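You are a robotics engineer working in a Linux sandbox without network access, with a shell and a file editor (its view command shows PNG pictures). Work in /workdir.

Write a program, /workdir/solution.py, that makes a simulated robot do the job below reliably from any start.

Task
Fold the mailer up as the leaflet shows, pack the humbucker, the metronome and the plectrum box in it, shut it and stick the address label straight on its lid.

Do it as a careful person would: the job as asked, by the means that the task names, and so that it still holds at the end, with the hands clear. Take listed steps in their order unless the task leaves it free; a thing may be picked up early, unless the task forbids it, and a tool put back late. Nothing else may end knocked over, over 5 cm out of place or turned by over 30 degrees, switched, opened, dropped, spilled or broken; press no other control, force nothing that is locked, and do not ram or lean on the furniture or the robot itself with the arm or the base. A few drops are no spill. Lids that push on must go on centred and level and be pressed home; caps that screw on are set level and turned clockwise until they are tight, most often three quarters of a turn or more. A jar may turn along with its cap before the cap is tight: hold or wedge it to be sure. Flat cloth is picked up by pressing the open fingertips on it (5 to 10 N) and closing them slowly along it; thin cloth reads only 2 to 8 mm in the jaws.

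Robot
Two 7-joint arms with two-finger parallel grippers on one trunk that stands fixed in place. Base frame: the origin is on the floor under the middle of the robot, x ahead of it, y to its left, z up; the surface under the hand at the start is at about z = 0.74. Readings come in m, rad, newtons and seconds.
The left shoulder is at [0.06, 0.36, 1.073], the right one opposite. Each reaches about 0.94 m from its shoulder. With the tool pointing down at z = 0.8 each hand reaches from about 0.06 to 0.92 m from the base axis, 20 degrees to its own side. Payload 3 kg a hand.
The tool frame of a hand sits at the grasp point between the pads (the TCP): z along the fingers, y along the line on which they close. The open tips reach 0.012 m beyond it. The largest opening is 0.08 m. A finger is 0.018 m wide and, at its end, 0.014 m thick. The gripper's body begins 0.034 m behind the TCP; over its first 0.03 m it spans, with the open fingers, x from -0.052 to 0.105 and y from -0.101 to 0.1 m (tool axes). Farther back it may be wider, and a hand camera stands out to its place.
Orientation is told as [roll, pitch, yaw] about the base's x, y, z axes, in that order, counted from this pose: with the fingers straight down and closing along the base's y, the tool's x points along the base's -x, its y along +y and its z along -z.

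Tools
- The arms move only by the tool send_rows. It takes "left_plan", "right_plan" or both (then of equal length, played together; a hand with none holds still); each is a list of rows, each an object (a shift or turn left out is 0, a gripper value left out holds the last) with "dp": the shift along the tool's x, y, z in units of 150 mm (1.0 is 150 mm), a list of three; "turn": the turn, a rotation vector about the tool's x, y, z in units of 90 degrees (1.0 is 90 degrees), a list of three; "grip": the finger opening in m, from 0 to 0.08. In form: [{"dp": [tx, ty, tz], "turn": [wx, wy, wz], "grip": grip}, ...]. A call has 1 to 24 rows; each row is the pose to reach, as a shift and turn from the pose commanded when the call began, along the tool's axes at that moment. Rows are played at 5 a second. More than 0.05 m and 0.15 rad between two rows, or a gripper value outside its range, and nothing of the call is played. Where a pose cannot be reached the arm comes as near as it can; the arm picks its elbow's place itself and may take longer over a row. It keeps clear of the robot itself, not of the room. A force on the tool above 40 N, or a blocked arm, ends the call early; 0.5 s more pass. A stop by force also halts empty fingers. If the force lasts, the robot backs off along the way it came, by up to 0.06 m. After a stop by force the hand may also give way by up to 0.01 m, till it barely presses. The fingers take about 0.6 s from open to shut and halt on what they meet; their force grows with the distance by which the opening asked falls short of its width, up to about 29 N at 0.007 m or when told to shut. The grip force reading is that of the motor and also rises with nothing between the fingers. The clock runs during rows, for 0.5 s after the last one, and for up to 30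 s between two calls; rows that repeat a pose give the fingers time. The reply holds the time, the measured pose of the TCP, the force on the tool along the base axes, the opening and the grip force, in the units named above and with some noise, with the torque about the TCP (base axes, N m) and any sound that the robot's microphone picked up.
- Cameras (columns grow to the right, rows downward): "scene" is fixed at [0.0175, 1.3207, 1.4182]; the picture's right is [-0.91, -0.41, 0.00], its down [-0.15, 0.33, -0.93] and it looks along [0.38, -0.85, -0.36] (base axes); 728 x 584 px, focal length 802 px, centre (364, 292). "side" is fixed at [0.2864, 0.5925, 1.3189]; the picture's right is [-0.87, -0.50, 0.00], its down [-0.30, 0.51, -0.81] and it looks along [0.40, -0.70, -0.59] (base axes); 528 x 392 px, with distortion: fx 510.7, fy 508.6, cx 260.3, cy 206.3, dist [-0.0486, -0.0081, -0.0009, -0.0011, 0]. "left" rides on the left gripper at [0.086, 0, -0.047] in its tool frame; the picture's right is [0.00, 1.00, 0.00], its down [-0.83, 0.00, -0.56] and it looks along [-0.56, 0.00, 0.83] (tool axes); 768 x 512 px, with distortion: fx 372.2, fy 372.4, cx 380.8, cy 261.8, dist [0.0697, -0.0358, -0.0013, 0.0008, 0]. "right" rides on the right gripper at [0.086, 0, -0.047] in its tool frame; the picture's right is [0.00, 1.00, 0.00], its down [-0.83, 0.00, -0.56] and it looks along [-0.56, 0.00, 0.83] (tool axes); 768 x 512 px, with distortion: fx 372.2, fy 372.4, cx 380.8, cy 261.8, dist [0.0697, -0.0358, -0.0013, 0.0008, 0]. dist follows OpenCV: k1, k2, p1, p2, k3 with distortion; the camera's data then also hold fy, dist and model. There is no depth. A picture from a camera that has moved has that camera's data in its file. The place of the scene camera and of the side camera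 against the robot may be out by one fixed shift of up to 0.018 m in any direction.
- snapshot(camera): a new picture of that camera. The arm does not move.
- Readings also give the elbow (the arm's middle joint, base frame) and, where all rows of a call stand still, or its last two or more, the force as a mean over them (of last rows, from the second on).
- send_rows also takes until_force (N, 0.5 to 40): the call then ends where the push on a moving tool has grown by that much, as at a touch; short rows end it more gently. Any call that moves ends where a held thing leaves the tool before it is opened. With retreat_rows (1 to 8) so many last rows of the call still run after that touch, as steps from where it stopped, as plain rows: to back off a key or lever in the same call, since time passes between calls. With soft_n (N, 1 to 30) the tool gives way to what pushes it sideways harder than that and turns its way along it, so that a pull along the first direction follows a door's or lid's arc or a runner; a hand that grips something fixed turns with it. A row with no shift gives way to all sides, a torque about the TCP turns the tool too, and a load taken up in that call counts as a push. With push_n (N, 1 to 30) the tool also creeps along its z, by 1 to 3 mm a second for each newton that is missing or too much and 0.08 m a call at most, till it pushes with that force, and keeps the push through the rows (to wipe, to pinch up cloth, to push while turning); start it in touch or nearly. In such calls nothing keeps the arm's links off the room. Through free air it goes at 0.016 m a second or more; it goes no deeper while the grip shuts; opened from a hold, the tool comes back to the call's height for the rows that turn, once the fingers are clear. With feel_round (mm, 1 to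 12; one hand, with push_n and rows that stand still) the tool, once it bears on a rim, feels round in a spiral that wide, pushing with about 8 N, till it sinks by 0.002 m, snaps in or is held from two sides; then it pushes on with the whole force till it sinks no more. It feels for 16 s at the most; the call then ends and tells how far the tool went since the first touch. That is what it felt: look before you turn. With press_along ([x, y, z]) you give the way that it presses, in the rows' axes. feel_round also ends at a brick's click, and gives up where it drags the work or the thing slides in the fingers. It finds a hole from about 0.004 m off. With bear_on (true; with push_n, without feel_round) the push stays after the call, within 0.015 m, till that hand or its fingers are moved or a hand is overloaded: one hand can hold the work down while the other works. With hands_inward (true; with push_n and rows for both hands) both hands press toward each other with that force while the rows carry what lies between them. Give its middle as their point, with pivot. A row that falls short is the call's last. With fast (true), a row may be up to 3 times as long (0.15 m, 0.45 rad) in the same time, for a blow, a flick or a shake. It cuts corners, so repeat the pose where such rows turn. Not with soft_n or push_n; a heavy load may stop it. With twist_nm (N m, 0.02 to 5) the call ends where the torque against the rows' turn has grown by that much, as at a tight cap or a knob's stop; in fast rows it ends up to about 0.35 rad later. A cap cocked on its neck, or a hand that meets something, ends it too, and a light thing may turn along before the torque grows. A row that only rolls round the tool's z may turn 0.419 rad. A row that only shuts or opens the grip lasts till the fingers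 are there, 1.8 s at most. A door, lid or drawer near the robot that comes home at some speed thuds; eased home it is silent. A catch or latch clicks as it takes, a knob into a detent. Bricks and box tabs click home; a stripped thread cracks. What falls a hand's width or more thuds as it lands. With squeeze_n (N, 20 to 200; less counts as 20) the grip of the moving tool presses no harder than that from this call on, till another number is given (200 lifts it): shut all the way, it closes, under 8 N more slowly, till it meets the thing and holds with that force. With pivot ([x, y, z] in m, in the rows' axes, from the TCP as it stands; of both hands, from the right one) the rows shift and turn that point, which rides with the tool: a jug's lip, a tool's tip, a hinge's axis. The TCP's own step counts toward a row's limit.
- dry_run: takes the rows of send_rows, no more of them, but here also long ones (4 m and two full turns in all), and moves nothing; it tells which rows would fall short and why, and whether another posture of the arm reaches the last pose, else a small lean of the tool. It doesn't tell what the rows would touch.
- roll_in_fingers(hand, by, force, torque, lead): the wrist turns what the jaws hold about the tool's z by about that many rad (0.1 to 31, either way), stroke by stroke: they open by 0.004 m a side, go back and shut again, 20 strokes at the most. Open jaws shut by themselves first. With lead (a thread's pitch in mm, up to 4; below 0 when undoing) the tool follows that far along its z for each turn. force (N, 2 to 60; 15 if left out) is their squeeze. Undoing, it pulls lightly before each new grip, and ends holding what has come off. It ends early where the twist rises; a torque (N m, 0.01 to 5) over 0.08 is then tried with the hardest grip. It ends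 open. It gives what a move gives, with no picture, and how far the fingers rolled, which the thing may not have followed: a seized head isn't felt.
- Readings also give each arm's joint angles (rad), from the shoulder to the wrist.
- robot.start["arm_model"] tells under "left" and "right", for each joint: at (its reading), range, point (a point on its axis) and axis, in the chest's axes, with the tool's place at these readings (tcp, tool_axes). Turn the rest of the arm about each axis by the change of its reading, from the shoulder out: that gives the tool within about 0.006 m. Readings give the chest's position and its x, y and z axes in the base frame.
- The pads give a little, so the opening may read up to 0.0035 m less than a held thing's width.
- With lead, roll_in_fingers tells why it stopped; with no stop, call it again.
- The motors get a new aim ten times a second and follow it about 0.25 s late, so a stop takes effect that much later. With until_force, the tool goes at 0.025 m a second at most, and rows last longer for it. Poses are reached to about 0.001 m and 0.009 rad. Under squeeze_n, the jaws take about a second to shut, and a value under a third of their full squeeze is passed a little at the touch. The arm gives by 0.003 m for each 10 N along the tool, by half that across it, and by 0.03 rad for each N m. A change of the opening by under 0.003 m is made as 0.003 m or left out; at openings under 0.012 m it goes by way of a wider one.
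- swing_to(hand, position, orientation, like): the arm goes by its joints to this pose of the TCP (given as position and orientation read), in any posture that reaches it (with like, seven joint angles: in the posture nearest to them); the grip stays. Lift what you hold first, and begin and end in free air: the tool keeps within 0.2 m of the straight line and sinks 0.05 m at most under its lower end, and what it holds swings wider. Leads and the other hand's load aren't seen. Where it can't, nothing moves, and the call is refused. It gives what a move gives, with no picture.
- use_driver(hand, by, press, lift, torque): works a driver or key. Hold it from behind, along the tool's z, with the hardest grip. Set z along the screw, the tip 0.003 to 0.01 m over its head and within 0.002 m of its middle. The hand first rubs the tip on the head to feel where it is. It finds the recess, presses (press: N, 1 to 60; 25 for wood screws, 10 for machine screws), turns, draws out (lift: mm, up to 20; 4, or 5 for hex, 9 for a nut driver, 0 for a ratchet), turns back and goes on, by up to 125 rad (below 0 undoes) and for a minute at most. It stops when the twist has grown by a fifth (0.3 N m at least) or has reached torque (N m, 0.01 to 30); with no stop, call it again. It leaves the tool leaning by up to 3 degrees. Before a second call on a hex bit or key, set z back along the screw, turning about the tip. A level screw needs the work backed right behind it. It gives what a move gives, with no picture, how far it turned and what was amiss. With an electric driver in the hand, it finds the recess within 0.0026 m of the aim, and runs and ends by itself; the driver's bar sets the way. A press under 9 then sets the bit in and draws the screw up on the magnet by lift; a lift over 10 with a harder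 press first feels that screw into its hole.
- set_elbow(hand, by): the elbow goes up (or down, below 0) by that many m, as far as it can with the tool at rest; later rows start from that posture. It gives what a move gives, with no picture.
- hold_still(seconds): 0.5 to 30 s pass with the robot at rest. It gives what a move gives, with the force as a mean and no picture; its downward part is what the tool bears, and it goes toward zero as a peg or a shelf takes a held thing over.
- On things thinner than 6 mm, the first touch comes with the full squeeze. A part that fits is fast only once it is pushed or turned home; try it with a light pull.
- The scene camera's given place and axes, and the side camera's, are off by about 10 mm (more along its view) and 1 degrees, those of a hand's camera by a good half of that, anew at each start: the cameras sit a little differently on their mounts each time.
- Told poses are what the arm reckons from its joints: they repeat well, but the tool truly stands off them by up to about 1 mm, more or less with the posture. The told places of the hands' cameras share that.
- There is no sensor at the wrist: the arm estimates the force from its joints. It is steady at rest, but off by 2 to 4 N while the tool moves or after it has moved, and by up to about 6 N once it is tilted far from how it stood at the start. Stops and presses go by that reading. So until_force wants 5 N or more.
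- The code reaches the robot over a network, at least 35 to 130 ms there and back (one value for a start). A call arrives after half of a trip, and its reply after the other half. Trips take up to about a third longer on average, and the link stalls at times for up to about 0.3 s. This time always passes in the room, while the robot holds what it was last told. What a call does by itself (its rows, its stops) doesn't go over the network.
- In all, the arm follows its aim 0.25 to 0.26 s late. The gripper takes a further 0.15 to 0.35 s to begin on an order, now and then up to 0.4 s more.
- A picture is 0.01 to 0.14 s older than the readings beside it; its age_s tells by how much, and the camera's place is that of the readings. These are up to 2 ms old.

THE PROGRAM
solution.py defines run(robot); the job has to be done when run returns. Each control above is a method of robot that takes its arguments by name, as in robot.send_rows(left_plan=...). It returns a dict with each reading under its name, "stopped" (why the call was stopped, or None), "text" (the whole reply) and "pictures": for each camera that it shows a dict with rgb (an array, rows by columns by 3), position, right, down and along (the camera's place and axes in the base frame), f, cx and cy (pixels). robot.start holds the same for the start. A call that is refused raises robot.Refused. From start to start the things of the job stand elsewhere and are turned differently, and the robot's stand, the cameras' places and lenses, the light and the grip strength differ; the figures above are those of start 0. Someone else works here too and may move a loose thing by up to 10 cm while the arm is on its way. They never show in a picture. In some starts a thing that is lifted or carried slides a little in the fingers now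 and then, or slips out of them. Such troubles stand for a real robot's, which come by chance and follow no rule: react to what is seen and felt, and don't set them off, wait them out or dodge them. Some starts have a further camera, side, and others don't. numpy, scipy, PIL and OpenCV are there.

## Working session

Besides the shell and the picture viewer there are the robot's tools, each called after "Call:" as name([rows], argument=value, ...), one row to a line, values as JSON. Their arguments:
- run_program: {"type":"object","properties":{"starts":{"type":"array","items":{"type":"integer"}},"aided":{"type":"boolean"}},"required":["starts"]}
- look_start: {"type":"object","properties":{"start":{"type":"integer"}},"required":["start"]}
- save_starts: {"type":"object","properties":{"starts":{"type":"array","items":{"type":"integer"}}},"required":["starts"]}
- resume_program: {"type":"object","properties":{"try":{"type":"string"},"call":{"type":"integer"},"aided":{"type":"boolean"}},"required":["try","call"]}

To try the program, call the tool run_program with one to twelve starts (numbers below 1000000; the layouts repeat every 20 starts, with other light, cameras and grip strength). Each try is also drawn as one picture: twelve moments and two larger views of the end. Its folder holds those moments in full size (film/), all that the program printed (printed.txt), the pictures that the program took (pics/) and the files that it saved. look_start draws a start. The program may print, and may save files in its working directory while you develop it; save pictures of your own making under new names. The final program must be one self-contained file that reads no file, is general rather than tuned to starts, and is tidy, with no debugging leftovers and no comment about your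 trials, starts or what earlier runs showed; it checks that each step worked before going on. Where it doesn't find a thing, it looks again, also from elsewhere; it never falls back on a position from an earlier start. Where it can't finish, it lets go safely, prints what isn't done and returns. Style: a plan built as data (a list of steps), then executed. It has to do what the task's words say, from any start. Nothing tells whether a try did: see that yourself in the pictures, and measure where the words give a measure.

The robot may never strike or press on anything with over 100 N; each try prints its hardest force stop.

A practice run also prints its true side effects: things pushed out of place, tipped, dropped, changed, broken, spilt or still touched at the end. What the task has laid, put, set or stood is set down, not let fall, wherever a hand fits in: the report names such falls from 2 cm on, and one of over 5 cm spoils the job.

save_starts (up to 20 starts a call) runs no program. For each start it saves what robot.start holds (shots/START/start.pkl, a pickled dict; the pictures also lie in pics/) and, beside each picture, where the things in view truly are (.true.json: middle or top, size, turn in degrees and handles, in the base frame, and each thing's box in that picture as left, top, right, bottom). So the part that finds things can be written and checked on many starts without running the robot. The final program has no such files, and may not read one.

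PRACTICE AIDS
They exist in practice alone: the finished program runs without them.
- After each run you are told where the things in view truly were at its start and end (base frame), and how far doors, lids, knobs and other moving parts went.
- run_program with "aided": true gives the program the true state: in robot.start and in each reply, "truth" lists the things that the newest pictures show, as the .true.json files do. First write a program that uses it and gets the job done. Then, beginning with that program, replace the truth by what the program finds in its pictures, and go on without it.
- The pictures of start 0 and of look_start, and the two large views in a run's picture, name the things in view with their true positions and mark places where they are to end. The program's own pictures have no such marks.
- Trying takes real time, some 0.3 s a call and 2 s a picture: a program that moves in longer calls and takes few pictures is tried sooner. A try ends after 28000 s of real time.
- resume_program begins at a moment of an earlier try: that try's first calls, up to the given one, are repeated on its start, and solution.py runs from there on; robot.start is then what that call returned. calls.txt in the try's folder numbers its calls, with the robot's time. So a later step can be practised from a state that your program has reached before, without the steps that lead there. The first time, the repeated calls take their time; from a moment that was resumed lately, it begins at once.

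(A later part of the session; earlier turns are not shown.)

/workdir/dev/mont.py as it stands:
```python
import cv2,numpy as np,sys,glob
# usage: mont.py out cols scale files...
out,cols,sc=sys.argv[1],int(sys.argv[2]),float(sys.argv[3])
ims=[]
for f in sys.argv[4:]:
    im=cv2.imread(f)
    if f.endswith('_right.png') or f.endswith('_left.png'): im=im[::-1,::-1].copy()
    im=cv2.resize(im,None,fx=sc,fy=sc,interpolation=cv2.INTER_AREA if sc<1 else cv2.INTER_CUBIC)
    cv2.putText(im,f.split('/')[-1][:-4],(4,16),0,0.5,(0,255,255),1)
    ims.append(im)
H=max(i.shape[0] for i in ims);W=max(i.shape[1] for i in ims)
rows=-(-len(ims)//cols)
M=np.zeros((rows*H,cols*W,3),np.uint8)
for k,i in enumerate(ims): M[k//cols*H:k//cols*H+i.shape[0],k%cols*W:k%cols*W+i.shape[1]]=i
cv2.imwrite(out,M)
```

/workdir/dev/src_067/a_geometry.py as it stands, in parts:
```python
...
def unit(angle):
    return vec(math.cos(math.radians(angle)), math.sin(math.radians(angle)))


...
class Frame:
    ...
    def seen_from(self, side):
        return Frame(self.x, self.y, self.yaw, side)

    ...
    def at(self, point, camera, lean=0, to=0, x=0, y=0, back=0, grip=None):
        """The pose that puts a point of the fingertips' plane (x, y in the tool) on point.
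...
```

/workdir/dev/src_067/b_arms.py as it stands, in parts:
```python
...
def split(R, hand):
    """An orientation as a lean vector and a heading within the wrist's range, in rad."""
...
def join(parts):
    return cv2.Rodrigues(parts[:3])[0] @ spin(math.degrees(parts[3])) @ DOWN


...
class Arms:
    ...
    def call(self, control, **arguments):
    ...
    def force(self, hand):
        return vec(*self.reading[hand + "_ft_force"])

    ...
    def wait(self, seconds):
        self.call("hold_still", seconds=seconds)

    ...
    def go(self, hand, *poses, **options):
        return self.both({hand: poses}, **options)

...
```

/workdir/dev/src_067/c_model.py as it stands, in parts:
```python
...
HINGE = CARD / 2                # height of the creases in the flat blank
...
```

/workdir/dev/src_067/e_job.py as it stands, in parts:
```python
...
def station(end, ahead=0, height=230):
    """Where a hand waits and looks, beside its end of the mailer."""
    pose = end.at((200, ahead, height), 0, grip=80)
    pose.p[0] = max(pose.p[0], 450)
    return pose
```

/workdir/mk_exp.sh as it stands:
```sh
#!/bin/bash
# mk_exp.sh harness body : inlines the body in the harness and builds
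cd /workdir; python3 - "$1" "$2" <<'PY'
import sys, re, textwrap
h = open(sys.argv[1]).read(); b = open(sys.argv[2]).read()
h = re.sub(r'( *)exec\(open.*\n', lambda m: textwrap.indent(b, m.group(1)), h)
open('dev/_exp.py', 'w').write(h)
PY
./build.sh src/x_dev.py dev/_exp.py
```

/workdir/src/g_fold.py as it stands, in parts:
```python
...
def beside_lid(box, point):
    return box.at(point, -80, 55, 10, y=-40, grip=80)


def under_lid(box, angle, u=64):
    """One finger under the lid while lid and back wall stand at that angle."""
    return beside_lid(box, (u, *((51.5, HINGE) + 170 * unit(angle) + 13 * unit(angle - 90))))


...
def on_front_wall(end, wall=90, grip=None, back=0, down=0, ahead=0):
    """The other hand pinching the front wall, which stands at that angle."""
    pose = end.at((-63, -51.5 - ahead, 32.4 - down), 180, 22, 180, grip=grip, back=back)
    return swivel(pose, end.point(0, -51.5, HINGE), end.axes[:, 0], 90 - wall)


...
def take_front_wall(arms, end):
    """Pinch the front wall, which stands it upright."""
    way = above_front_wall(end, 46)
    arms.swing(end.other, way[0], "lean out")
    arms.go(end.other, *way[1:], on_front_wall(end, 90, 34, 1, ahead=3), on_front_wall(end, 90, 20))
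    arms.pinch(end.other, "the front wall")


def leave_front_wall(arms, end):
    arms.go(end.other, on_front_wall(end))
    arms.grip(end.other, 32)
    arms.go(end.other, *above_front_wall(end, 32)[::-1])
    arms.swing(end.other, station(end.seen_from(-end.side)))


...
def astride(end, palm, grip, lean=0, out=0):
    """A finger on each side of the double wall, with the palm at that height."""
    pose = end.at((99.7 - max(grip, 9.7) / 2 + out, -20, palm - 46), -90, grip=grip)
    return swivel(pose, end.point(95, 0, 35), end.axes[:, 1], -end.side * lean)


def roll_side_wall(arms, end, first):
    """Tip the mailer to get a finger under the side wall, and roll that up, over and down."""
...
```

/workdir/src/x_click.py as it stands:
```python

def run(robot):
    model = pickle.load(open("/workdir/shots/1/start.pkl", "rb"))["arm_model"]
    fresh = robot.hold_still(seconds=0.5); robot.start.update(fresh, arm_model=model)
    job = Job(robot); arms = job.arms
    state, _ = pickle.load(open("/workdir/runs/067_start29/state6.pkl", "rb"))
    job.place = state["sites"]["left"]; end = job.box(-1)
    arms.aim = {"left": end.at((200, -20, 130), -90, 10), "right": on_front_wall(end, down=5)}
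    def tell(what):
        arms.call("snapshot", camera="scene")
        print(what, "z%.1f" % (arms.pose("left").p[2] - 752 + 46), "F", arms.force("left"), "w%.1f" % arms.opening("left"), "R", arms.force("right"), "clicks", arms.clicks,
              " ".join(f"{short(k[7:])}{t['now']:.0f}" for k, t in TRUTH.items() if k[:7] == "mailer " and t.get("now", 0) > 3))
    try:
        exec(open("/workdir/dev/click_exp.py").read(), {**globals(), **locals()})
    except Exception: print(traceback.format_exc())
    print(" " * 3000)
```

```bash
cd /workdir; cat > dev/click_exp.py <<'EOF'
def tell2(what):
    arms.call("snapshot", camera="left"); tell(what)
tell2("start")
arms.wait(20); tell2("20 s")
leave_front_wall(arms, end); tell2("left FW")
take_front_wall(arms, end); tell2("taken")
arms.go(end.other, on_front_wall(end, down=5)); tell2("down")
print(arms.reading["right_joint angles"])
EOF
./mk_exp.sh src/x_click.py dev/click_exp.py
```

```text
(no output)
```

Call:
resume_program(try="067_start29", call=267, aided=true)

```text
start 29: the program ran to its end; ended at 524 s after 24 calls; force stops 0; side effects: po mailer front is still touched; picture: runs/071_start29/film.png
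truly, at the start (base frame, m): mailer middle [0.509, -0.061, 0.741], turned 40.0 degrees; humbucker middle [0.526, 0.279, 0.75], turned -17.0 degrees; mailer inside top [0.507, -0.058, 0.743], turned 40.0 degrees; metronome middle [0.417, 0.269, 0.749], turned -151.0 degrees; plectrum box middle [0.742, 0.317, 0.749], turned -160.0 degrees; address label middle [0.631, -0.321, 0.816], turned -90.0 degrees; label feeder middle [0.684, -0.321, 0.777], turned -90.0 degrees; mailer front wall middle [0.56, -0.12, 0.741], turned to 0.0 degrees (shut 90.0, open 0.0); power plug middle [0.587, 0.451, 0.745], turned 90.0 degrees; power plug middle [0.587, 0.493, 0.745], turned 90.0 degrees; mailer right front ear middle [0.648, -0.043, 0.741], turned to -0.0 degrees (shut 90.0, open 0.0); mailer left front ear middle [0.47, -0.195, 0.741], turned to -0.0 degrees (shut 90.0, open 0.0); power lead middle [0.475, 0.472, 0.742]; patch plug middle [0.594, 0.537, 0.746], turned 90.0 degrees; leaflet middle [0.909, -0.086, 0.873], turned -93.0 degrees; patch plug middle [0.594, 0.579, 0.746], turned 90.0 degrees
truly, at the end (base frame, m): mailer middle [0.51, 0.008, 0.742], turned -90.0 degrees; humbucker middle [0.511, 0.4, 0.75], turned -8.0 degrees; mailer inside top [0.514, 0.008, 0.743], turned -90.0 degrees; metronome middle [0.409, 0.298, 0.749], turned 83.0 degrees; plectrum box middle [0.742, 0.317, 0.749], turned -160.0 degrees; address label middle [0.631, -0.321, 0.816], turned -90.0 degrees; mailer right front ear middle [0.459, -0.109, 0.767], turned to 0.2 degrees (shut 90.0, open 0.0); mailer front wall middle [0.459, 0.008, 0.768], turned to 90.5 degrees (shut 90.0, open 0.0); mailer right outer wall middle [0.51, -0.117, 0.742], turned to 0.3 degrees (shut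 90.0, open 0.0); mailer right wall top middle [0.51, -0.147, 0.742], turned to 0.2 degrees (shut 90.0, open 0.0); mailer right back ear middle [0.569, -0.109, 0.765], turned to -0.9 degrees (shut 90.0, open 0.0); mailer back wall middle [0.569, 0.008, 0.767], turned to 73.6 degrees (shut 90.0, open 0.0); mailer right inner wall middle [0.51, -0.176, 0.742], turned to 0.0 degrees (shut 90.0, open 0.0); mailer left lid wing middle [0.584, 0.114, 0.843], turned to 0.0 degrees (shut 90.0, open 0.0); mailer left inner wall middle [0.511, 0.192, 0.742], turned to 0.6 degrees (shut 90.0, open 0.0); mailer left wall top middle [0.511, 0.163, 0.742], turned to -0.6 degrees (shut 90.0, open 0.0)
truly, parts that move: mailer front wall turns from 90 (shut) to 0 (open) degrees: 0 at the start, 0 to 90.5 on the way, 90.5 at the end; mailer right front ear turns from 90 (shut) to 0 (open) degrees: -0 at the start, -0 to 0.2 on the way, 0.2 at the end; mailer left front ear turns from 90 (shut) to 0 (open) degrees: -0 at the start, -0 to 86.1 on the way, 86.1 at the end; mailer right outer wall turns from 90 (shut) to 0 (open) degrees: 0.4 at the start, 0.3 to 0.4 on the way, 0.3 at the end; mailer right wall top turns from 90 (shut) to 0 (open) degrees: 0.2 at the start, 0.2 to 0.2 on the way, 0.2 at the end; mailer right back ear turns from 90 (shut) to 0 (open) degrees: -0.9 at the start, -0.9 to -0.9 on the way, -0.9 at the end; mailer back wall turns from 90 (shut) to 0 (open) degrees: 74 at the start, 73.6 to 74 on the way, 73.6 at the end; mailer right inner wall turns from 90 (shut) to 0 (open) degrees: 0 at the start, 0 to 0 on the way, 0 at the end
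```

```bash
cd /workdir; grep -v '^ *$' runs/071_start29/printed.txt | cut -c1-230; python3 dev/mont.py v/a.png 2 1 $(ls runs/071_start29/pics/*_left.png | head -4)
```

```text
start z176.6 F [-1.2  1.6 -0.5] w0.0 R [-3.1  0.7 16.4] clicks 0 fw90 bw74
20 s z176.5 F [-1.2  1.6 -0.6] w0.0 R [-3.6  0.1 17. ] clicks 0 fw90 bw74
left FW z176.4 F [-0.9  1.7 -1.2] w0.0 R [-0.5  0.6  0.6] clicks 0 fw80 bw74 lfe86 lbe82 l8
taken z176.3 F [ 0.1  1.  -0.9] w0.0 R [-1.4  0.6  1.3] clicks 0 fw90 bw74 lfe86 lbe82 l8
down z176.4 F [ 0.1  1.1 -0.9] w0.0 R [-4.2 -0.7 14.1] clicks 0 fw90 bw74 lfe86 lbe82 l8
[1.093, 0.478, -0.408, 2.337, 1.41, 0.469, -2.142]
```

View /workdir/v/a.png

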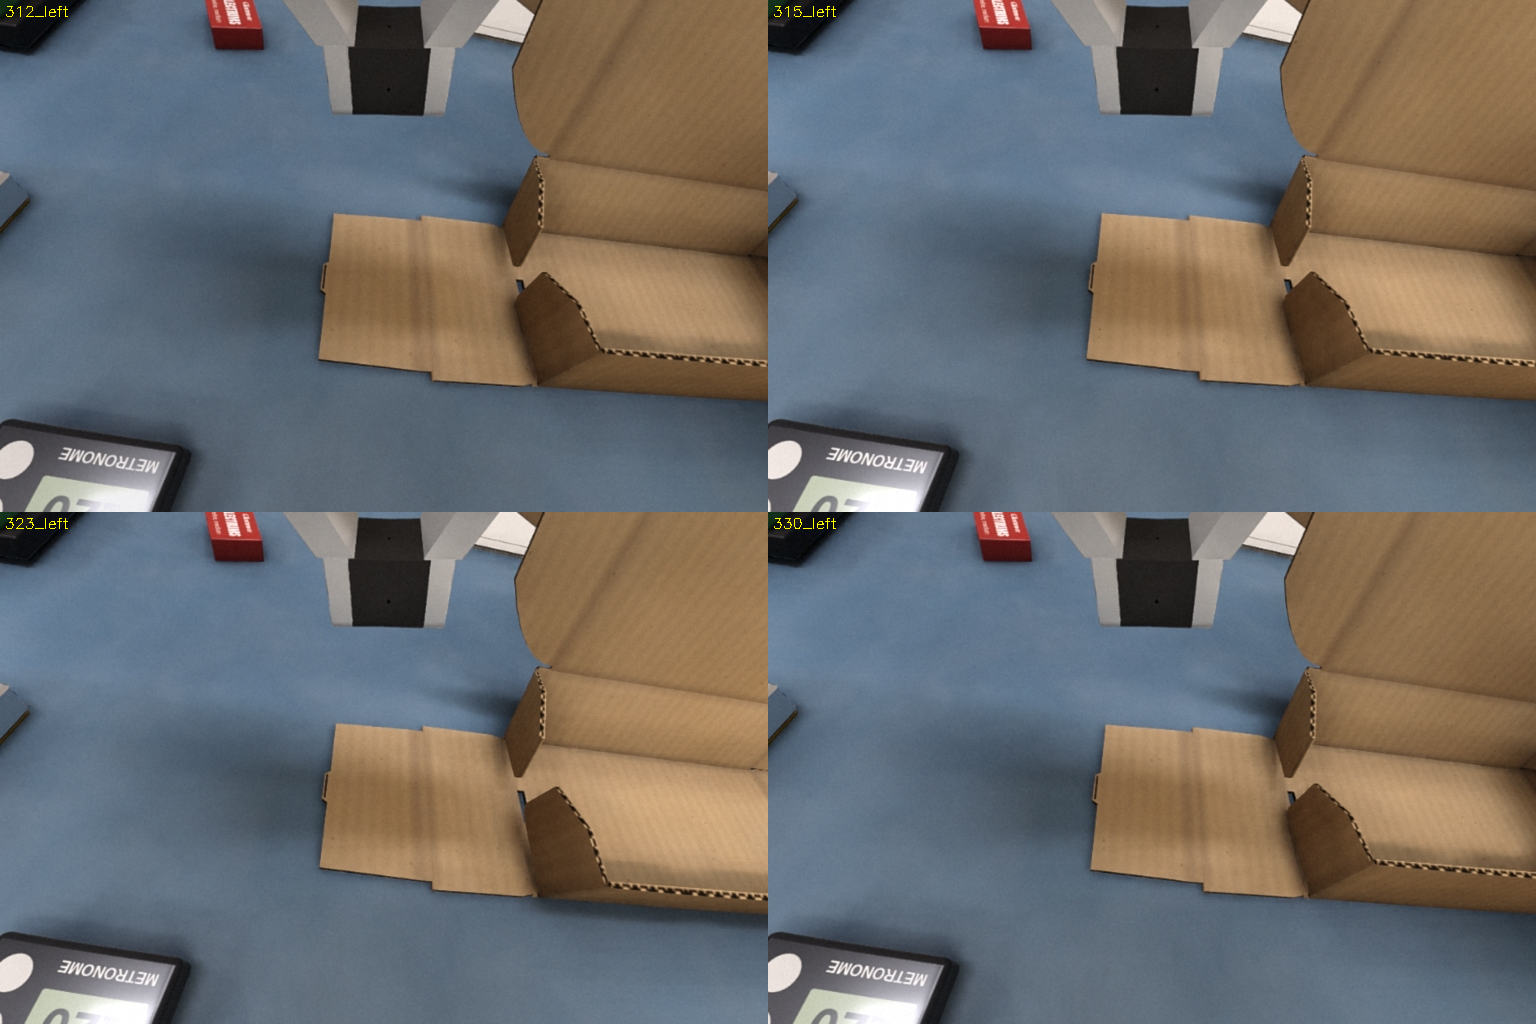

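```bash
cd /workdir; cat > dev/click_exp.py <<'EOF'
def on_ear(wall, r, lean=15):
    v, z = (51.5, HINGE) + r * unit(wall + 38)
    return end.at((97, v, z), -90, lean, -90, x=-9, grip=0)
arms.go(end.hand, on_ear(74, 100), on_ear(74, 60)); tell("above")
arms.go(end.hand, on_ear(74, 54), on_ear(76, 53.5), step=3); tell("on ear")
arms.go(end.hand, *[on_ear(a, 53.5) for a in (80, 84, 88, 90)], step=3); tell("dragged")
arms.go(end.hand, on_ear(90, 62), on_ear(88, 100), end.at((200, -20, 130), -90, 10, grip=0)); tell("left")
roll_side_wall(arms, end, True); tell("rolled")
far = end.seen_from(-end.side)
arms.go(end.hand, astride(end, 63, 16), astride(end, 57, 16), step=3); tell("57")
leave_front_wall(arms, end); tell("left FW")
arms.go(end.other, beside_lid(far, (150, 150, 190)), under_lid(far, 62, 110), under_lid(far, 62, 40), under_lid(far, 76, 40))
arms.go(end.other, under_lid(far, 102, 40), step=10); tell("lid pushed")
arms.go(end.hand, *[astride(end, 56, 12)] * 2, step=3); tell("56/12")
arms.go(end.hand, *[astride(end, 56, 0)] * 2, step=3); tell("56/0")
arms.go(end.hand, *[astride(end, 52, 0, 2)] * 2, step=3); tell("52/0")
arms.go(end.other, under_lid(far, 76, 40), under_lid(far, 76, 110), station(far)); tell("lid left")
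take_front_wall(arms, end); tell("FW taken")
arms.go(end.other, on_front_wall(end, 92), on_front_wall(end, 92, down=2)); tell("squared")
for palm, grip in ((51, 12), (49, 12), (47, 12), (45, 12), (43, 12), (41, 12), (39, 12)):
    if arms.force("left")[2] > 33 or arms.clicks: break
    arms.go(end.hand, *[astride(end, palm, grip)] * 3, step=3); tell((palm, grip))
EOF
./mk_exp.sh src/x_click.py dev/click_exp.py
```

```text
(no output)
```

Call:
resume_program(try="067_start29", call=267, aided=true)

```text
start 29: the program ran to its end; ended at 556 s after 55 calls; force stops 0; side effects: po mailer front is still touched; po mailer left side is still touched; po mailer lid is still touched; po mailer left roll is still touched; picture: runs/072_start29/film.png
truly, at the start (base frame, m): mailer middle [0.509, -0.061, 0.741], turned 40.0 degrees; humbucker middle [0.526, 0.279, 0.75], turned -17.0 degrees; mailer inside top [0.507, -0.058, 0.743], turned 40.0 degrees; metronome middle [0.417, 0.269, 0.749], turned -151.0 degrees; plectrum box middle [0.742, 0.317, 0.749], turned -160.0 degrees; address label middle [0.631, -0.321, 0.816], turned -90.0 degrees; label feeder middle [0.684, -0.321, 0.777], turned -90.0 degrees; mailer front wall middle [0.56, -0.12, 0.741], turned to 0.0 degrees (shut 90.0, open 0.0); power plug middle [0.587, 0.451, 0.745], turned 90.0 degrees; power plug middle [0.587, 0.493, 0.745], turned 90.0 degrees; mailer right front ear middle [0.648, -0.043, 0.741], turned to -0.0 degrees (shut 90.0, open 0.0); mailer left front ear middle [0.47, -0.195, 0.741], turned to -0.0 degrees (shut 90.0, open 0.0); power lead middle [0.475, 0.472, 0.742]; patch plug middle [0.594, 0.537, 0.746], turned 90.0 degrees; leaflet middle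 [0.909, -0.086, 0.873], turned -93.0 degrees; patch plug middle [0.594, 0.579, 0.746], turned 90.0 degrees
truly, at the end (base frame, m): mailer middle [0.512, 0.009, 0.741], turned -91.0 degrees; humbucker middle [0.511, 0.4, 0.75], turned -8.0 degrees; mailer inside top [0.516, 0.009, 0.743], turned -91.0 degrees; metronome middle [0.409, 0.298, 0.749], turned 83.0 degrees; plectrum box middle [0.742, 0.317, 0.749], turned -160.0 degrees; address label middle [0.631, -0.321, 0.816], turned -90.0 degrees; mailer left front ear middle [0.485, 0.104, 0.766], turned to 89.9 degrees (shut 90.0, open 0.0); mailer left inner wall middle [0.513, 0.1, 0.769], turned to 90.9 degrees (shut 90.0, open 0.0); mailer left outer wall middle [0.514, 0.107, 0.768], turned to 90.4 degrees (shut 90.0, open 0.0); mailer left wall top middle [0.513, 0.103, 0.795], turned to 88.3 degrees (shut 90.0, open 0.0); mailer left back ear middle [0.544, 0.103, 0.768], turned to 90.0 degrees (shut 90.0, open 0.0); mailer right front ear middle [0.46, -0.108, 0.767], turned to 0.2 degrees (shut 90.0, open 0.0); mailer front wall middle [0.461, 0.009, 0.768], turned to 90.9 degrees (shut 90.0, open 0.0); mailer right outer wall middle [0.511, -0.116, 0.742], turned to 0.4 degrees (shut 90.0, open 0.0); mailer left lid wing middle [0.565, 0.114, 0.845], turned to -1.4 degrees (shut 90.0, open 0.0); mailer right back ear middle [0.564, -0.109, 0.767], turned to -0.8 degrees (shut 90.0, open 0.0)
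truly, parts that move: mailer front wall turns from 90 (shut) to 0 (open) degrees: 0 at the start, 0 to 90.9 on the way, 90.9 at the end; mailer right front ear turns from 90 (shut) to 0 (open) degrees: -0 at the start, -0 to 0.2 on the way, 0.2 at the end; mailer left front ear turns from 90 (shut) to 0 (open) degrees: -0 at the start, -0 to 90.6 on the way, 89.9 at the end; mailer right outer wall turns from 90 (shut) to 0 (open) degrees: 0.4 at the start, 0.4 to 2.6 on the way, 0.4 at the end; mailer right wall top turns from 90 (shut) to 0 (open) degrees: 0.2 at the start, 0.2 to 1.5 on the way, 1.1 at the end; mailer right back ear turns from 90 (shut) to 0 (open) degrees: -0.9 at the start, -0.9 to -0.8 on the way, -0.8 at the end; mailer back wall turns from 90 (shut) to 0 (open) degrees: 74 at the start, 74 to 91.2 on the way, 91.1 at the end; mailer right inner wall turns from 90 (shut) to 0 (open) degrees: 0 at the start, 0 to 1.2 on the way, 1.2 at the end
```

```bash
cd /workdir; grep -v '^ *$' runs/072_start29/printed.txt | cut -c1-230
```

```text
above z101.3 F [1.  4.  0.3] w0.0 R [-3.2  0.9 16.5] clicks 0 lbe82 lfe86 fw90
on ear z95.0 F [1.9 2.4 3.1] w0.0 R [-3.4  0.5 16.7] clicks 0 lbe82 lfe86 fw90 bw76
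dragged z88.7 F [2.5 3.1 2.6] w0.0 R [-4.2  0.  17.4] clicks 0 lbe83 lfe86 fw90 bw88
left z176.5 F [-0.2 -0.1  0.3] w0.0 R [-2.7  0.4 16. ] clicks 0 lbe83 lfe86 fw90 bw81 l6
rolled z69.9 F [0.  0.7 2.1] w20.5 R [-2.1 -1.6 14.4] clicks 0 lbe90 lfe89 fw90 low89 lwt70 liw92 bw80 l6
57 z58.7 F [0.8 2.2 3.3] w16.8 R [-2.7 -2.4 15. ] clicks 0 lbe90 lfe90 fw90 low90 lwt67 liw104 bw80 l6
left FW z58.9 F [0.2 2.4 3.7] w16.5 R [-1.4 -0.3  0.3] clicks 0 lbe89 lfe89 fw81 low90 lwt65 liw109 bw81 l7
lid pushed z58.4 F [0.2 2.2 3.5] w15.6 R [ 1.3 -0.3  2.7] clicks 0 lbe90 lfe90 fw81 low90 lwt70 liw108 bw91 l12
56/12 z58.1 F [ 0.1 -1.1  5.6] w11.9 R [1.  0.5 2.3] clicks 0 lbe90 lfe90 fw81 low90 lwt70 liw108 bw91 l11
56/0 z58.2 F [-0.2 -0.5  6.2] w9.5 R [2.3 0.7 1.7] clicks 0 lbe90 lfe90 fw82 low90 lwt71 liw109 bw91 l12
52/0 z58.1 F [-3.1  1.1 15.8] w9.5 R [2.  0.1 1.8] clicks 0 lbe90 lfe90 fw82 low90 lwt72 liw109 bw91 l12
lid left z57.9 F [-2.   1.7 14.3] w9.1 R [1.1 1.3 0. ] clicks 0 lbe90 lfe90 fw82 low90 lwt72 liw108 bw91 l9
FW taken z57.8 F [-2.1  1.8 15.3] w9.1 R [ 0.4  1.  -0.3] clicks 0 lbe90 lfe90 fw88 low90 lwt75 liw106 bw91 l9
squared z57.8 F [-1.6  1.8 15.9] w9.1 R [-0.1 -0.2  4.9] clicks 0 lbe90 lfe90 fw91 low90 lwt75 liw106 bw91 l9
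   [53] :  heard: click
(51, 12) z56.0 F [-1.2  4.1 13.5] w12.3 R [0.7 0.  4.6] clicks 1 lbe90 lfe90 fw91 low90 lwt88 liw91 bw91 l9
```

```bash
cd /workdir; cat > dev/click_exp.py <<'EOF'
def on_ear(wall, r, lean=15):
    v, z = (51.5, HINGE) + r * unit(wall + 38)
    return end.at((97, v, z), -90, lean, -90, x=-9, grip=0)
arms.go(end.hand, on_ear(74, 100), on_ear(74, 60))
arms.go(end.hand, on_ear(74, 54), on_ear(76, 53), *[on_ear(a, 53) for a in (80, 84, 88, 92, 94)], step=3); tell("dragged")
arms.wait(5)
arms.go(end.hand, on_ear(94, 62), on_ear(88, 100), end.at((200, -20, 130), -90, 10, grip=0)); tell("left")
roll_side_wall(arms, end, True); tell("rolled")
arms.go(end.hand, astride(end, 63, 16), astride(end, 56, 13), step=3); tell("56")
for palm, grip in ((53, 12), (51, 12), (49, 12), (47, 12), (45, 12), (43, 12), (41, 12), (39, 12)):
    if arms.force("left")[2] > 33 or arms.clicks: break
    arms.go(end.hand, *[astride(end, palm, grip)] * 3, step=3); tell((palm, grip))
EOF
./mk_exp.sh src/x_click.py dev/click_exp.py
```

```text
(no output)
```

Call:
resume_program(try="067_start29", call=267, aided=true)

```text
start 29: the program ran to its end; ended at 534 s after 40 calls; force stops 0; side effects: po mailer front is still touched; po mailer left side is still touched; po mailer left roll is still touched; picture: runs/073_start29/film.png
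truly, at the start (base frame, m): mailer middle [0.509, -0.061, 0.741], turned 40.0 degrees; humbucker middle [0.526, 0.279, 0.75], turned -17.0 degrees; mailer inside top [0.507, -0.058, 0.743], turned 40.0 degrees; metronome middle [0.417, 0.269, 0.749], turned -151.0 degrees; plectrum box middle [0.742, 0.317, 0.749], turned -160.0 degrees; address label middle [0.631, -0.321, 0.816], turned -90.0 degrees; label feeder middle [0.684, -0.321, 0.777], turned -90.0 degrees; mailer front wall middle [0.56, -0.12, 0.741], turned to 0.0 degrees (shut 90.0, open 0.0); power plug middle [0.587, 0.451, 0.745], turned 90.0 degrees; power plug middle [0.587, 0.493, 0.745], turned 90.0 degrees; mailer right front ear middle [0.648, -0.043, 0.741], turned to -0.0 degrees (shut 90.0, open 0.0); mailer left front ear middle [0.47, -0.195, 0.741], turned to -0.0 degrees (shut 90.0, open 0.0); power lead middle [0.475, 0.472, 0.742]; patch plug middle [0.594, 0.537, 0.746], turned 90.0 degrees; leaflet middle [0.909, -0.086, 0.873], turned -93.0 degrees; patch plug middle [0.594, 0.579, 0.746], turned 90.0 degrees
truly, at the end (base frame, m): mailer middle [0.512, 0.01, 0.741], turned -90.0 degrees; humbucker middle [0.511, 0.4, 0.75], turned -8.0 degrees; mailer inside top [0.516, 0.01, 0.743], turned -90.0 degrees; metronome middle [0.409, 0.298, 0.749], turned 83.0 degrees; plectrum box middle [0.742, 0.317, 0.749], turned -160.0 degrees; address label middle [0.631, -0.321, 0.816], turned -90.0 degrees; mailer left front ear middle [0.483, 0.105, 0.767], turned to 89.5 degrees (shut 90.0, open 0.0); mailer left outer wall middle [0.512, 0.108, 0.768], turned to 89.8 degrees (shut 90.0, open 0.0); mailer left inner wall middle [0.512, 0.1, 0.771], turned to 105.0 degrees (shut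 90.0, open 0.0); mailer left wall top middle [0.512, 0.105, 0.796], turned to 71.2 degrees (shut 90.0, open 0.0); mailer right front ear middle [0.46, -0.107, 0.767], turned to 0.2 degrees (shut 90.0, open 0.0); mailer left back ear middle [0.545, 0.105, 0.77], turned to 90.2 degrees (shut 90.0, open 0.0); mailer front wall middle [0.46, 0.01, 0.768], turned to 89.7 degrees (shut 90.0, open 0.0); mailer right outer wall middle [0.512, -0.115, 0.742], turned to 0.9 degrees (shut 90.0, open 0.0); mailer left lid wing middle [0.573, 0.116, 0.845], turned to -0.0 degrees (shut 90.0, open 0.0); mailer right back ear middle [0.567, -0.108, 0.766], turned to -0.8 degrees (shut 90.0, open 0.0)
truly, parts that move: mailer front wall turns from 90 (shut) to 0 (open) degrees: 0 at the start, 0 to 90.4 on the way, 89.7 at the end; mailer right front ear turns from 90 (shut) to 0 (open) degrees: -0 at the start, -0 to 0.2 on the way, 0.2 at the end; mailer left front ear turns from 90 (shut) to 0 (open) degrees: -0 at the start, -0 to 91.2 on the way, 89.5 at the end; mailer right outer wall turns from 90 (shut) to 0 (open) degrees: 0.4 at the start, 0.4 to 2.7 on the way, 0.9 at the end; mailer right wall top turns from 90 (shut) to 0 (open) degrees: 0.2 at the start, 0.2 to 1.5 on the way, 1.3 at the end; mailer right back ear turns from 90 (shut) to 0 (open) degrees: -0.9 at the start, -0.9 to -0.8 on the way, -0.8 at the end; mailer back wall turns from 90 (shut) to 0 (open) degrees: 74 at the start, 74 to 89.9 on the way, 79.9 at the end; mailer right inner wall turns from 90 (shut) to 0 (open) degrees: 0 at the start, 0 to 1.2 on the way, 1.2 at the end
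```

```bash
cd /workdir; grep -v '^ *$' runs/073_start29/printed.txt | cut -c1-230
```

```text
dragged z86.9 F [2.1 2.6 6.1] w0.0 R [-4.7 -0.3 17.1] clicks 0 lbe82 lfe86 fw90 bw90
left z176.5 F [-1.   2.4  0.8] w0.0 R [-2.3  1.4 15.1] clicks 0 lbe82 lfe86 fw90 bw81 l7
   [21] roll_side_wall: stopped in row 1 (left hand): the held thing left the tool; the commanded pose is now the measured one
rolled z69.5 F [0.4 0.  3. ] w19.5 R [-4.3 -2.5 18.9] clicks 0 lbe91 lfe90 fw90 low90 lwt70 liw94 bw80 l7
   [24] : stopped in row 5 (left hand): the held thing left the tool; the commanded pose is now the measured one
56 z58.5 F [-1.2  2.4  6.1] w13.2 R [-3.1  1.  18.6] clicks 0 lbe90 lfe90 fw90 low90 lwt67 liw108 bw80 l7
   [27] : stopped in row 4 (left hand): the held thing left the tool; the commanded pose is now the measured one
(53, 12) z58.0 F [-0.7  5.6 12.5] w12.3 R [-2.9 -1.3 17.6] clicks 0 lbe90 lfe90 fw90 low90 lwt70 liw106 bw80 l7
(51, 12) z57.9 F [-2.2  6.6 16.2] w12.4 R [-1.9 -0.8 17.1] clicks 0 lbe90 lfe90 fw90 low90 lwt70 liw106 bw80 l7
(49, 12) z57.9 F [-2.7  5.3 20.1] w12.3 R [-2.4 -0.9 17.3] clicks 0 lbe90 lfe90 fw90 low90 lwt70 liw106 bw80 l7
(47, 12) z58.0 F [-5.1  8.1 25.1] w12.5 R [-2.3 -1.7 17.6] clicks 0 lbe90 lfe90 fw90 low90 lwt71 liw105 bw80 l7
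(45, 12) z58.0 F [-5.7  7.5 29.8] w12.5 R [-2.  -1.2 17.1] clicks 0 lbe90 lfe90 fw90 low90 lwt71 liw105 bw80 l7
(43, 12) z58.0 F [-7.3  8.4 34.6] w12.6 R [-1.7 -1.3 16.9] clicks 0 lbe90 lfe90 fw90 low90 lwt71 liw105 bw80 l7
```

```bash
cd /workdir; cat src/d_eyes.py
```

```text
# ---------------------------------------------------------------- seeing

MOUNT_SLACK = (8, 8, 12, 1, 1, 1)     # how far a camera's place and turn may be off


def warmth(rgb):
    """The picture's red against blue, red against green, and brightness."""
    red, green, blue = cv2.split(cv2.GaussianBlur(rgb.astype(np.float32), (0, 0), 0.8) + 8)
    return np.log(red / blue), np.log(red / green), (red + green + blue) / 3


class Camera:
    """What is known of a hand's camera: the table's colour in it, and how its mount is off."""

    def __init__(self, picture):
        hue, flush, level = warmth(picture["rgb"])
        table = (level > 45) & (hue < np.quantile(hue[level > 45], 0.25))
        self.hue, self.flush = np.median(hue[table]), np.median(flush[table])
        self.error = np.zeros(len(MOUNT_SLACK))


class View:
    """A picture, with its pixels sorted by colour."""

    def __init__(self, camera, picture, opening):
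        self.camera, self.picture = camera, picture
        self.place = vec(*picture["position"]) * 1000
        self.axes = np.array([picture[axis] for axis in ("right", "down", "along")], float).T
        self.rgb = cv2.GaussianBlur(picture["rgb"].astype(np.float32), (0, 0), 0.8)
        hue, flush, level = warmth(picture["rgb"])
        hue, flush = hue - camera.hue, flush - camera.flush
        level = level / np.median(level[(hue < 0.2) & (level > 45)].tolist() or 100)
        table, red = (hue < 0.2) & (level > 0.36) & (level < 1.55), flush > 0.75
        card = (hue > 0.7) & ~red
        grey = ~(table | card | red)
        green = np.uint8(grey & (level > 0.7) & (flush - 0.55 * hue < -0.05))
        green = cv2.dilate(cv2.erode(green, np.ones((3, 3), np.uint8)), np.ones((17, 17), np.uint8)) > 0
        white = grey & (level > 1.3)
        mailer = card | morph(card, cv2.MORPH_DILATE, 13) & morph(table, cv2.MORPH_DILATE, 13) & ~table & (level < 0.7)
        colours = {"table": table, "card": card, "mailer": mailer, "not mailer": ~mailer, "ground": table | card, "thing": grey | red,
                   "red": red, "green": green, "not green": ~green, "silver": grey & (level > 0.8) & ~green,
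                   "dark": grey & (level < 0.9), "white": white, "not white": ~white}
        clear = self.without_fingers(opening)
        self.colours = {name: (mask & clear).astype(np.float32) for name, mask in colours.items()}
        self.colours["seen"] = clear.astype(np.float32)

    def without_fingers(self, opening):
        mask = np.ones(self.rgb.shape[:2], np.uint8)
        lens = vec(86, 0, -47)
        axes = np.array([(0, 1, 0), (-0.83, 0, -0.56), (-0.56, 0, 0.83)])
        for side in (-1, 1):
            finger = [(x, side * (opening / 2 + y), z) for x in (-11, 12)
                      for y, z in ((-2, 13), (15, 13), (-2, -8), (8, -25), (27, -25))]
            pixels = self.project(self.place + (finger - lens) @ axes.T @ self.axes.T)
            cv2.fillConvexPoly(mask, cv2.convexHull(pixels.astype(np.int32)), 0)
        return mask > 0

    def project(self, points):
        error, picture = self.camera.error, self.picture
        q = (points - self.place - self.axes @ error[:3]) @ (self.axes @ turn(error[3:]))
        depth = np.maximum(q[..., 2], 1)
        x, y = q[..., 0] / depth, q[..., 1] / depth
        k1, k2, p1, p2, k3 = picture.get("dist", (0,) * 5)
        r2 = np.minimum(x * x + y * y, 1.8)
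        gain = 1 + r2 * (k1 + r2 * (k2 + r2 * k3))
        x, y = (x * gain + 2 * p1 * x * y + p2 * (r2 + 2 * x * x) * (r2 < 1.8),
                y * gain + 2 * p2 * x * y + p1 * (r2 + 2 * y * y) * (r2 < 1.8))
        pixels = np.stack([picture["f"] * x + picture["cx"], picture.get("fy", picture["f"]) * y + picture["cy"]], -1)
        return np.clip(pixels, -9000, 9000)

    def read(self, colour, points):
        """How much of that colour each of the points shows."""
        return sample(self.colours[colour], self.project(points))

    def cover(self, solids):
        """How much more card than background the solids cover."""
        mask = np.zeros(self.rgb.shape[:2], np.uint8)
        for solid in solids:
            cv2.fillConvexPoly(mask, cv2.convexHull(np.int32(self.project(solid))), 1)
        card, table, seen = (cv2.mean(self.colours[name], mask)[0] for name in ("card", "table", "seen"))
        return cv2.countNonZero(mask) * (1.5 * card - 0.5 * table - 0.5 * seen)

    def outline(self, solids):
        """Points on the solids' silhouette, each as two corners, a share between them and a normal."""
        corners = self.project(np.vstack(solids)).astype(np.float32)
        ahead = (np.vstack(solids) - self.place) @ self.axes[:, 2] > 40
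        covered, rows, first = np.zeros(self.rgb.shape[:2], np.uint8), [], 0
        for solid in solids:
            own = np.arange(first, first + len(solid))
            first += len(solid)
            if not ahead[own].all():
                continue
            hull = own[cv2.convexHull(corners[own], returnPoints=False)[:, 0]]
            cv2.fillConvexPoly(covered, np.int32(corners[hull] * 16), 1, shift=4)
            for a, b in zip(hull, np.roll(hull, -1)):
                dx, dy = corners[b] - corners[a]
                length = math.hypot(dx, dy)
                count = min(int(length / 5), 60)
                rows += [(a, b, (i + 0.5) / count, dy / length, -dx / length) for i in range(count)]
        rows = np.array(rows).reshape(-1, 5)
        pixels = self.project(along(np.vstack(solids), rows))
        free = sample(covered, pixels[:, None] + rows[:, None, 3:] * [[2], [4]]).max(1, initial=0) == 0
        return rows[free & (sample(self.colours["seen"], pixels) > 0.5)]

    def edges(self, solids, inside, outside, reach):
        """The silhouette's points that have an edge between the two colours near, and those edges."""
        rows = self.outline(solids)
        start = self.project(along(np.vstack(solids), rows))
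        offsets = np.arange(-reach - 3, reach + 4)
        line = start[:, None] + rows[:, None, 3:] * offsets[:, None]
        gate = sample(self.colours[inside], line)[:, :-6] * sample(self.colours[outside], line)[:, 6:] > 0.5
        shade = sample(self.rgb, line)
        slope = np.abs(shade[:, 2:] - shade[:, :-2]).sum(-1)
        best = (gate * slope[:, 2:-2] * (1 - 0.5 * np.abs(offsets[3:-3]) / reach)).argmax(1)
        near = best[:, None] + np.arange(1, 4)
        weights = np.take_along_axis(slope, near, 1) ** 2 + 1e-6
        shift = (offsets[1:-1][near] * weights).sum(1) / weights.sum(1)
        found = gate.any(1)
        return rows[found], (start + rows[:, 3:] * shift[:, None])[found]


def sample(image, pixels):
    if not pixels.size:
        return np.zeros(pixels.shape[:-1] + image.shape[2:])
    grid = pixels.reshape(len(pixels), -1, 2).astype(np.float32)
    return cv2.remap(image, grid, None, cv2.INTER_LINEAR).reshape(pixels.shape[:-1] + image.shape[2:])


def along(corners, rows):
    a, b = corners[rows[:, 0].astype(int)], corners[rows[:, 1].astype(int)]
    return a + (b - a) * rows[:, 2:3]


def scores(views, probes, places):
    """For each place (x, y, yaw) of a thing, how well the probes show their colours.

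    A probe is a colour and the points, in the thing's own frame, that should have it.
    """
    score = np.ones(len(places))
    for yaw in np.unique(places[:, 2]):
        chosen = places[:, 2] == yaw
        for colour, points in probes:
            points = placed(points, 0, 0, yaw) + places[chosen, None] * (1, 1, 0)
            pixels = [view.project(points) for view in views]
            hits, seen = (sum(sample(view.colours[name], p) for view, p in zip(views, pixels))
                          for name in (colour, "seen"))
            score[chosen] *= ((hits + 0.003) / (seen + 0.01)).mean(1)
    return score


def grid(centre, reach, step):
    axes = [c + s * np.arange(-int(r / s), int(r / s) + 1) for c, r, s in zip(centre, reach, step)]
    return np.stack(np.meshgrid(*axes), -1).reshape(-1, 3).astype(float)


def locate(views, probes, centre, reach, step):
    """The best place within reach of centre, and its score: search coarsely, then round the best few."""
    places, step = grid(centre, reach, step), vec(*step)
    for count in (20, 3):
        best = places[np.argsort(-scores(views, probes, places))[:count]]
        step = step / 2.5
        places = np.vstack([grid(place, step * 1.5, step) for place in best])
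    score = scores(views, probes, places)
    return places[score.argmax()], score.max()


def fit(views, shape, guess, slack, inside, outside="table", reaches=(9, 6, 4, 3, 3)):
    """Adjust the values that shape turns into solids until their silhouette lies on the pictures' edges.

    Gives the values and the share of the silhouette that lies on an edge.
    """
    values = guess = vec(*guess)
    for reach in reaches:
        solids = shape(values)
        matches = [view.edges(solids, inside, outside, reach) for view in views]

        def gaps(values):
            corners = np.vstack(shape(values))
            return np.concatenate([((view.project(along(corners, rows)) - edges) * rows[:, 3:]).sum(1)
                                   for view, (rows, edges) in zip(views, matches)])

        def misfit(values):
            gap = gaps(values)
            return np.append(0.3 * gap / (1 + (3 * gap / reach) ** 2) ** 0.375, (values - guess) / slack)

        values = least_squares(misfit, values, x_scale=slack, max_nfev=12).x
    solids = shape(values)
    return values, np.sum(np.abs(gaps(values)) < 2) / max(sum(len(view.outline(solids)) for view in views), 1)


def find_mailer(views, centre, reach, angles):
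    solids = folded(angles)
    faces = np.vstack([solid.mean(0) + 0.7 * (solid[::3] - solid.mean(0)) for solid in solids])
    probes = [("card", fringe(solids, -10) if not angles else faces), ("not mailer", fringe(solids, 10))]
    return locate(views, probes, centre, reach, (18, 18, 9))[0]


def find_angles(views, place, angles, names):
    """The crease angles, with those named chosen anew from their whole range."""
    angles, tried = dict(angles), np.arange(0, 101, 4.0)
    for name in names:
        cover = [sum(view.cover(mailer_at(place, {**angles, name: a})) for view in views) for a in tried]
        angles[name] = tried[np.argmax(cover - 4 * np.abs(tried - angles.get(name, 0)))]
    return angles


def fit_mailer(views, place, angles, names):
    """The mailer's place and the named crease angles near those given, and how well they fit."""
    values, share = fit(views, lambda values: mailer_at(values[:3], {**angles, **dict(zip(names, values[3:]))}),
                        (*place, *map(angles.get, names)), (8, 8, 3) + (4,) * len(names), "mailer", "not mailer",
                        (16, 10, 6, 4, 3))
    return values[:3], {**angles, **dict(zip(names, values[3:]))}, share


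def calibrate(views, cameras, place):
    """Find how the cameras are off from their pictures of the flat blank. Gives its place and the fit."""
    def shape(values):
        for camera, error in zip(cameras, values[3:].reshape(2, -1)):
            camera.error = error
        return mailer_at(values[:3], {})

    values, share = fit(views, shape, (*place, *np.zeros(12)), (20, 20, 10) + MOUNT_SLACK * 2, "card", "table",
                        (24, 16, 10, 6, 4, 3))
    return values[:3], share


def lies_at(views, name, place):
    """Whether something of the item's size lies close to that place."""
    return locate(views, [("thing", fringe([block(*ITEMS[name].shown)], -8, 19, 16))], place, (10, 10, 0), (5, 5, 5))[1] > 0.5


def find_item(views, name, centre, reach):
    """The item's place if it shows within reach of centre, else None."""
    item = ITEMS[name]
    solid = block(*item.shown)
    probes = [("thing", fringe([solid], -4, 16, 16)), ("ground", fringe([solid], 14, 10, 16)),
              (item.colour, block(*item.mark, 17, 17)[:4])]
    if item.colour != "green":
        probes.append(("not green", fringe([solid], -12, 17, 12)))
    place, score = locate(views, probes, (*centre, 0), (*reach, 89), (10, 10, 20))
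    place, share = max((fit(views, lambda place: [placed(solid, *place)], place + (0, 0, yaw), (15, 15, 25),
                            "thing", "ground") for yaw in (0, 90)), key=lambda result: result[1])
    return place if score > 0.5 and share > 0.55 else None


def find_label(views, centre, reach, z, behind=()):
    """The place of the label lying at height z if it shows within reach of centre, else None."""
    solid = block(*LABEL, z - 0.2, z)
    probes = [("white", fringe([solid], -4, z, 16)), ("not white", fringe([solid], 10, z, 16)), *behind]
    place, score = locate(views, probes, centre, reach, (10, 10, 15))
    place, share = fit(views, lambda place: [placed(solid, *place)], place, (15, 15, 25), "white", "not white")
    return place if score > 0.45 and share > 0.55 else None


def find_edge(views):
    """How far ahead the table begins. Only cameras above the table see its edge without its side."""
    x, y = np.meshgrid(np.arange(150, 560, 0.5), np.arange(-420, 420, 10.0))
    points = np.stack([x, y, np.full_like(x, TABLE_Z)], -1)
    starts = []
    for view in views:
        table, other = view.read("table", points) > 0.5, view.read("seen", points) - view.read("ground", points) > 0.5
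        for on, off in zip(table, other):
            i = np.argmax(np.convolve(on, np.ones(30))[29:] == 30)
            if i > 20 and off[i - 20:i - 4].all() and x[0, i] < view.place[0] - 20:
                starts.append(x[0, i])
    if len(starts) < 10:
        raise Trouble("the table's edge is not in sight")
    starts = vec(*starts)
    near = np.abs(starts[:, None] - starts) < 4
    return np.median(starts[near[near.sum(1).argmax()]])
```

```bash
cd /workdir; python3 - <<'EOF'
import re,glob
for d in sorted(glob.glob('runs/067_*'))+sorted(glob.glob('runs/066_*')):
    out=[]
    for l in open(d+'/trace.txt'):
        if 'lay_out_blank/move' in l:
            m=re.findall(r'p\[([^\]]*)\] F\[([^\]]*)\]',l)
            z=[float(a.split()[2])-752 for a,b in m]; f=[float(b.split()[2]) for a,b in m]
            if min(z)<20: out.append(f"{z[0]:.1f},{z[1]:.1f}"+("!" if '40 N' in l else "*" if 'as much' in l else ""))
            else: out.append('|')
    print(d[5:], ' '.join(out))
EOF
```

```text
067_start22 4.9,2.9 2.8,0.9 2.6,0.6! 3.5,3.3 1.3,0.8 1.9,0.5 2.3,0.5! 3.9,3.8 1.6,1.4 1.9,1.0 | 3.6,3.6 1.7,1.3 1.4,1.2 0.7,0.8 | 3.6,3.1 1.7,0.9 1.2,1.0 | 2.6,3.9 1.4,1.4 1.1,1.2 |
067_start27 
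067_start29 3.3,3.3 1.1,1.0 1.1,0.7 0.7,0.5 | 3.0,3.1 0.7,1.8 1.1,1.0 | 3.7,2.8 1.4,0.5 2.1,0.3 | 3.1,4.6 1.1,2.1 1.5,2.0 | 3.9,3.2 1.6,1.1 1.0,1.3 1.1,1.3 | 4.0,2.5 1.3,0.7 1.5,0.8 |
067_start36 3.7,4.1 1.7,1.3 2.1,1.6 2.2,2.1 | 3.1,3.0 1.8,0.9 0.5,1.4 | 3.1,2.8 1.1,0.6 1.7,1.4 | 3.9,3.1 1.6,1.4 2.1,1.3 | 3.3,4.1 1.2,1.9 1.1,1.5 | 2.3,3.0 0.9,0.8 1.0,0.2 | 3.6,4.0 1.1,1.7 1.9,1.3 1.9,1.3 | 3.3,3.5 1.2,1.2 1.4,1.3 | 3.5,3.4 1.2,1.9 1.5,2.0 |
067_start43 3.1,3.1 0.8,1.2 1.4,0.4 | 3.4,3.3 0.9,1.4 1.2,0.9 |
067_start50 3.4,4.0 1.5,1.8 1.7,1.1! 3.3,3.1 0.8,0.8 1.3,1.1 | 3.8,3.5 1.6,1.1 1.6,1.7 |
067_start71 2.8,3.5 1.5,1.3 0.7,1.3 | 4.1,3.3 1.8,2.0 1.8,1.9 | 4.6,3.4 1.6,1.5 1.8,1.6 |
067_start94 2.6,3.6 1.5,1.3 1.4,1.6 |
066_start16 3.4,4.0 1.0,1.8 1.9,1.3 1.6,1.9 | 3.5,3.5 1.1,1.4 1.5,1.5 | 4.0,3.9 1.6,1.4 2.2,0.7 | 3.2,4.0 1.4,1.2 1.1,1.3 | 3.2,3.6 2.0,2.4 1.2,1.6 1.2,1.7 | 3.4,2.9 1.7,1.0 1.6,0.8 | 2.9,4.2 0.7,1.8 1.0,1.9 |
066_start5 3.2,3.5 1.8,1.7 2.2,0.9 | 3.6,3.0 1.3,1.2 1.6,0.9 |
066_start7 
066_start9 3.3,3.4 1.8,1.3 2.2,0.7 2.0,0.9 | 3.0,3.9 0.9,1.3 0.9,1.2 | 3.4,3.1 1.3,0.9 0.7,1.3 1.6,1.4 |
```

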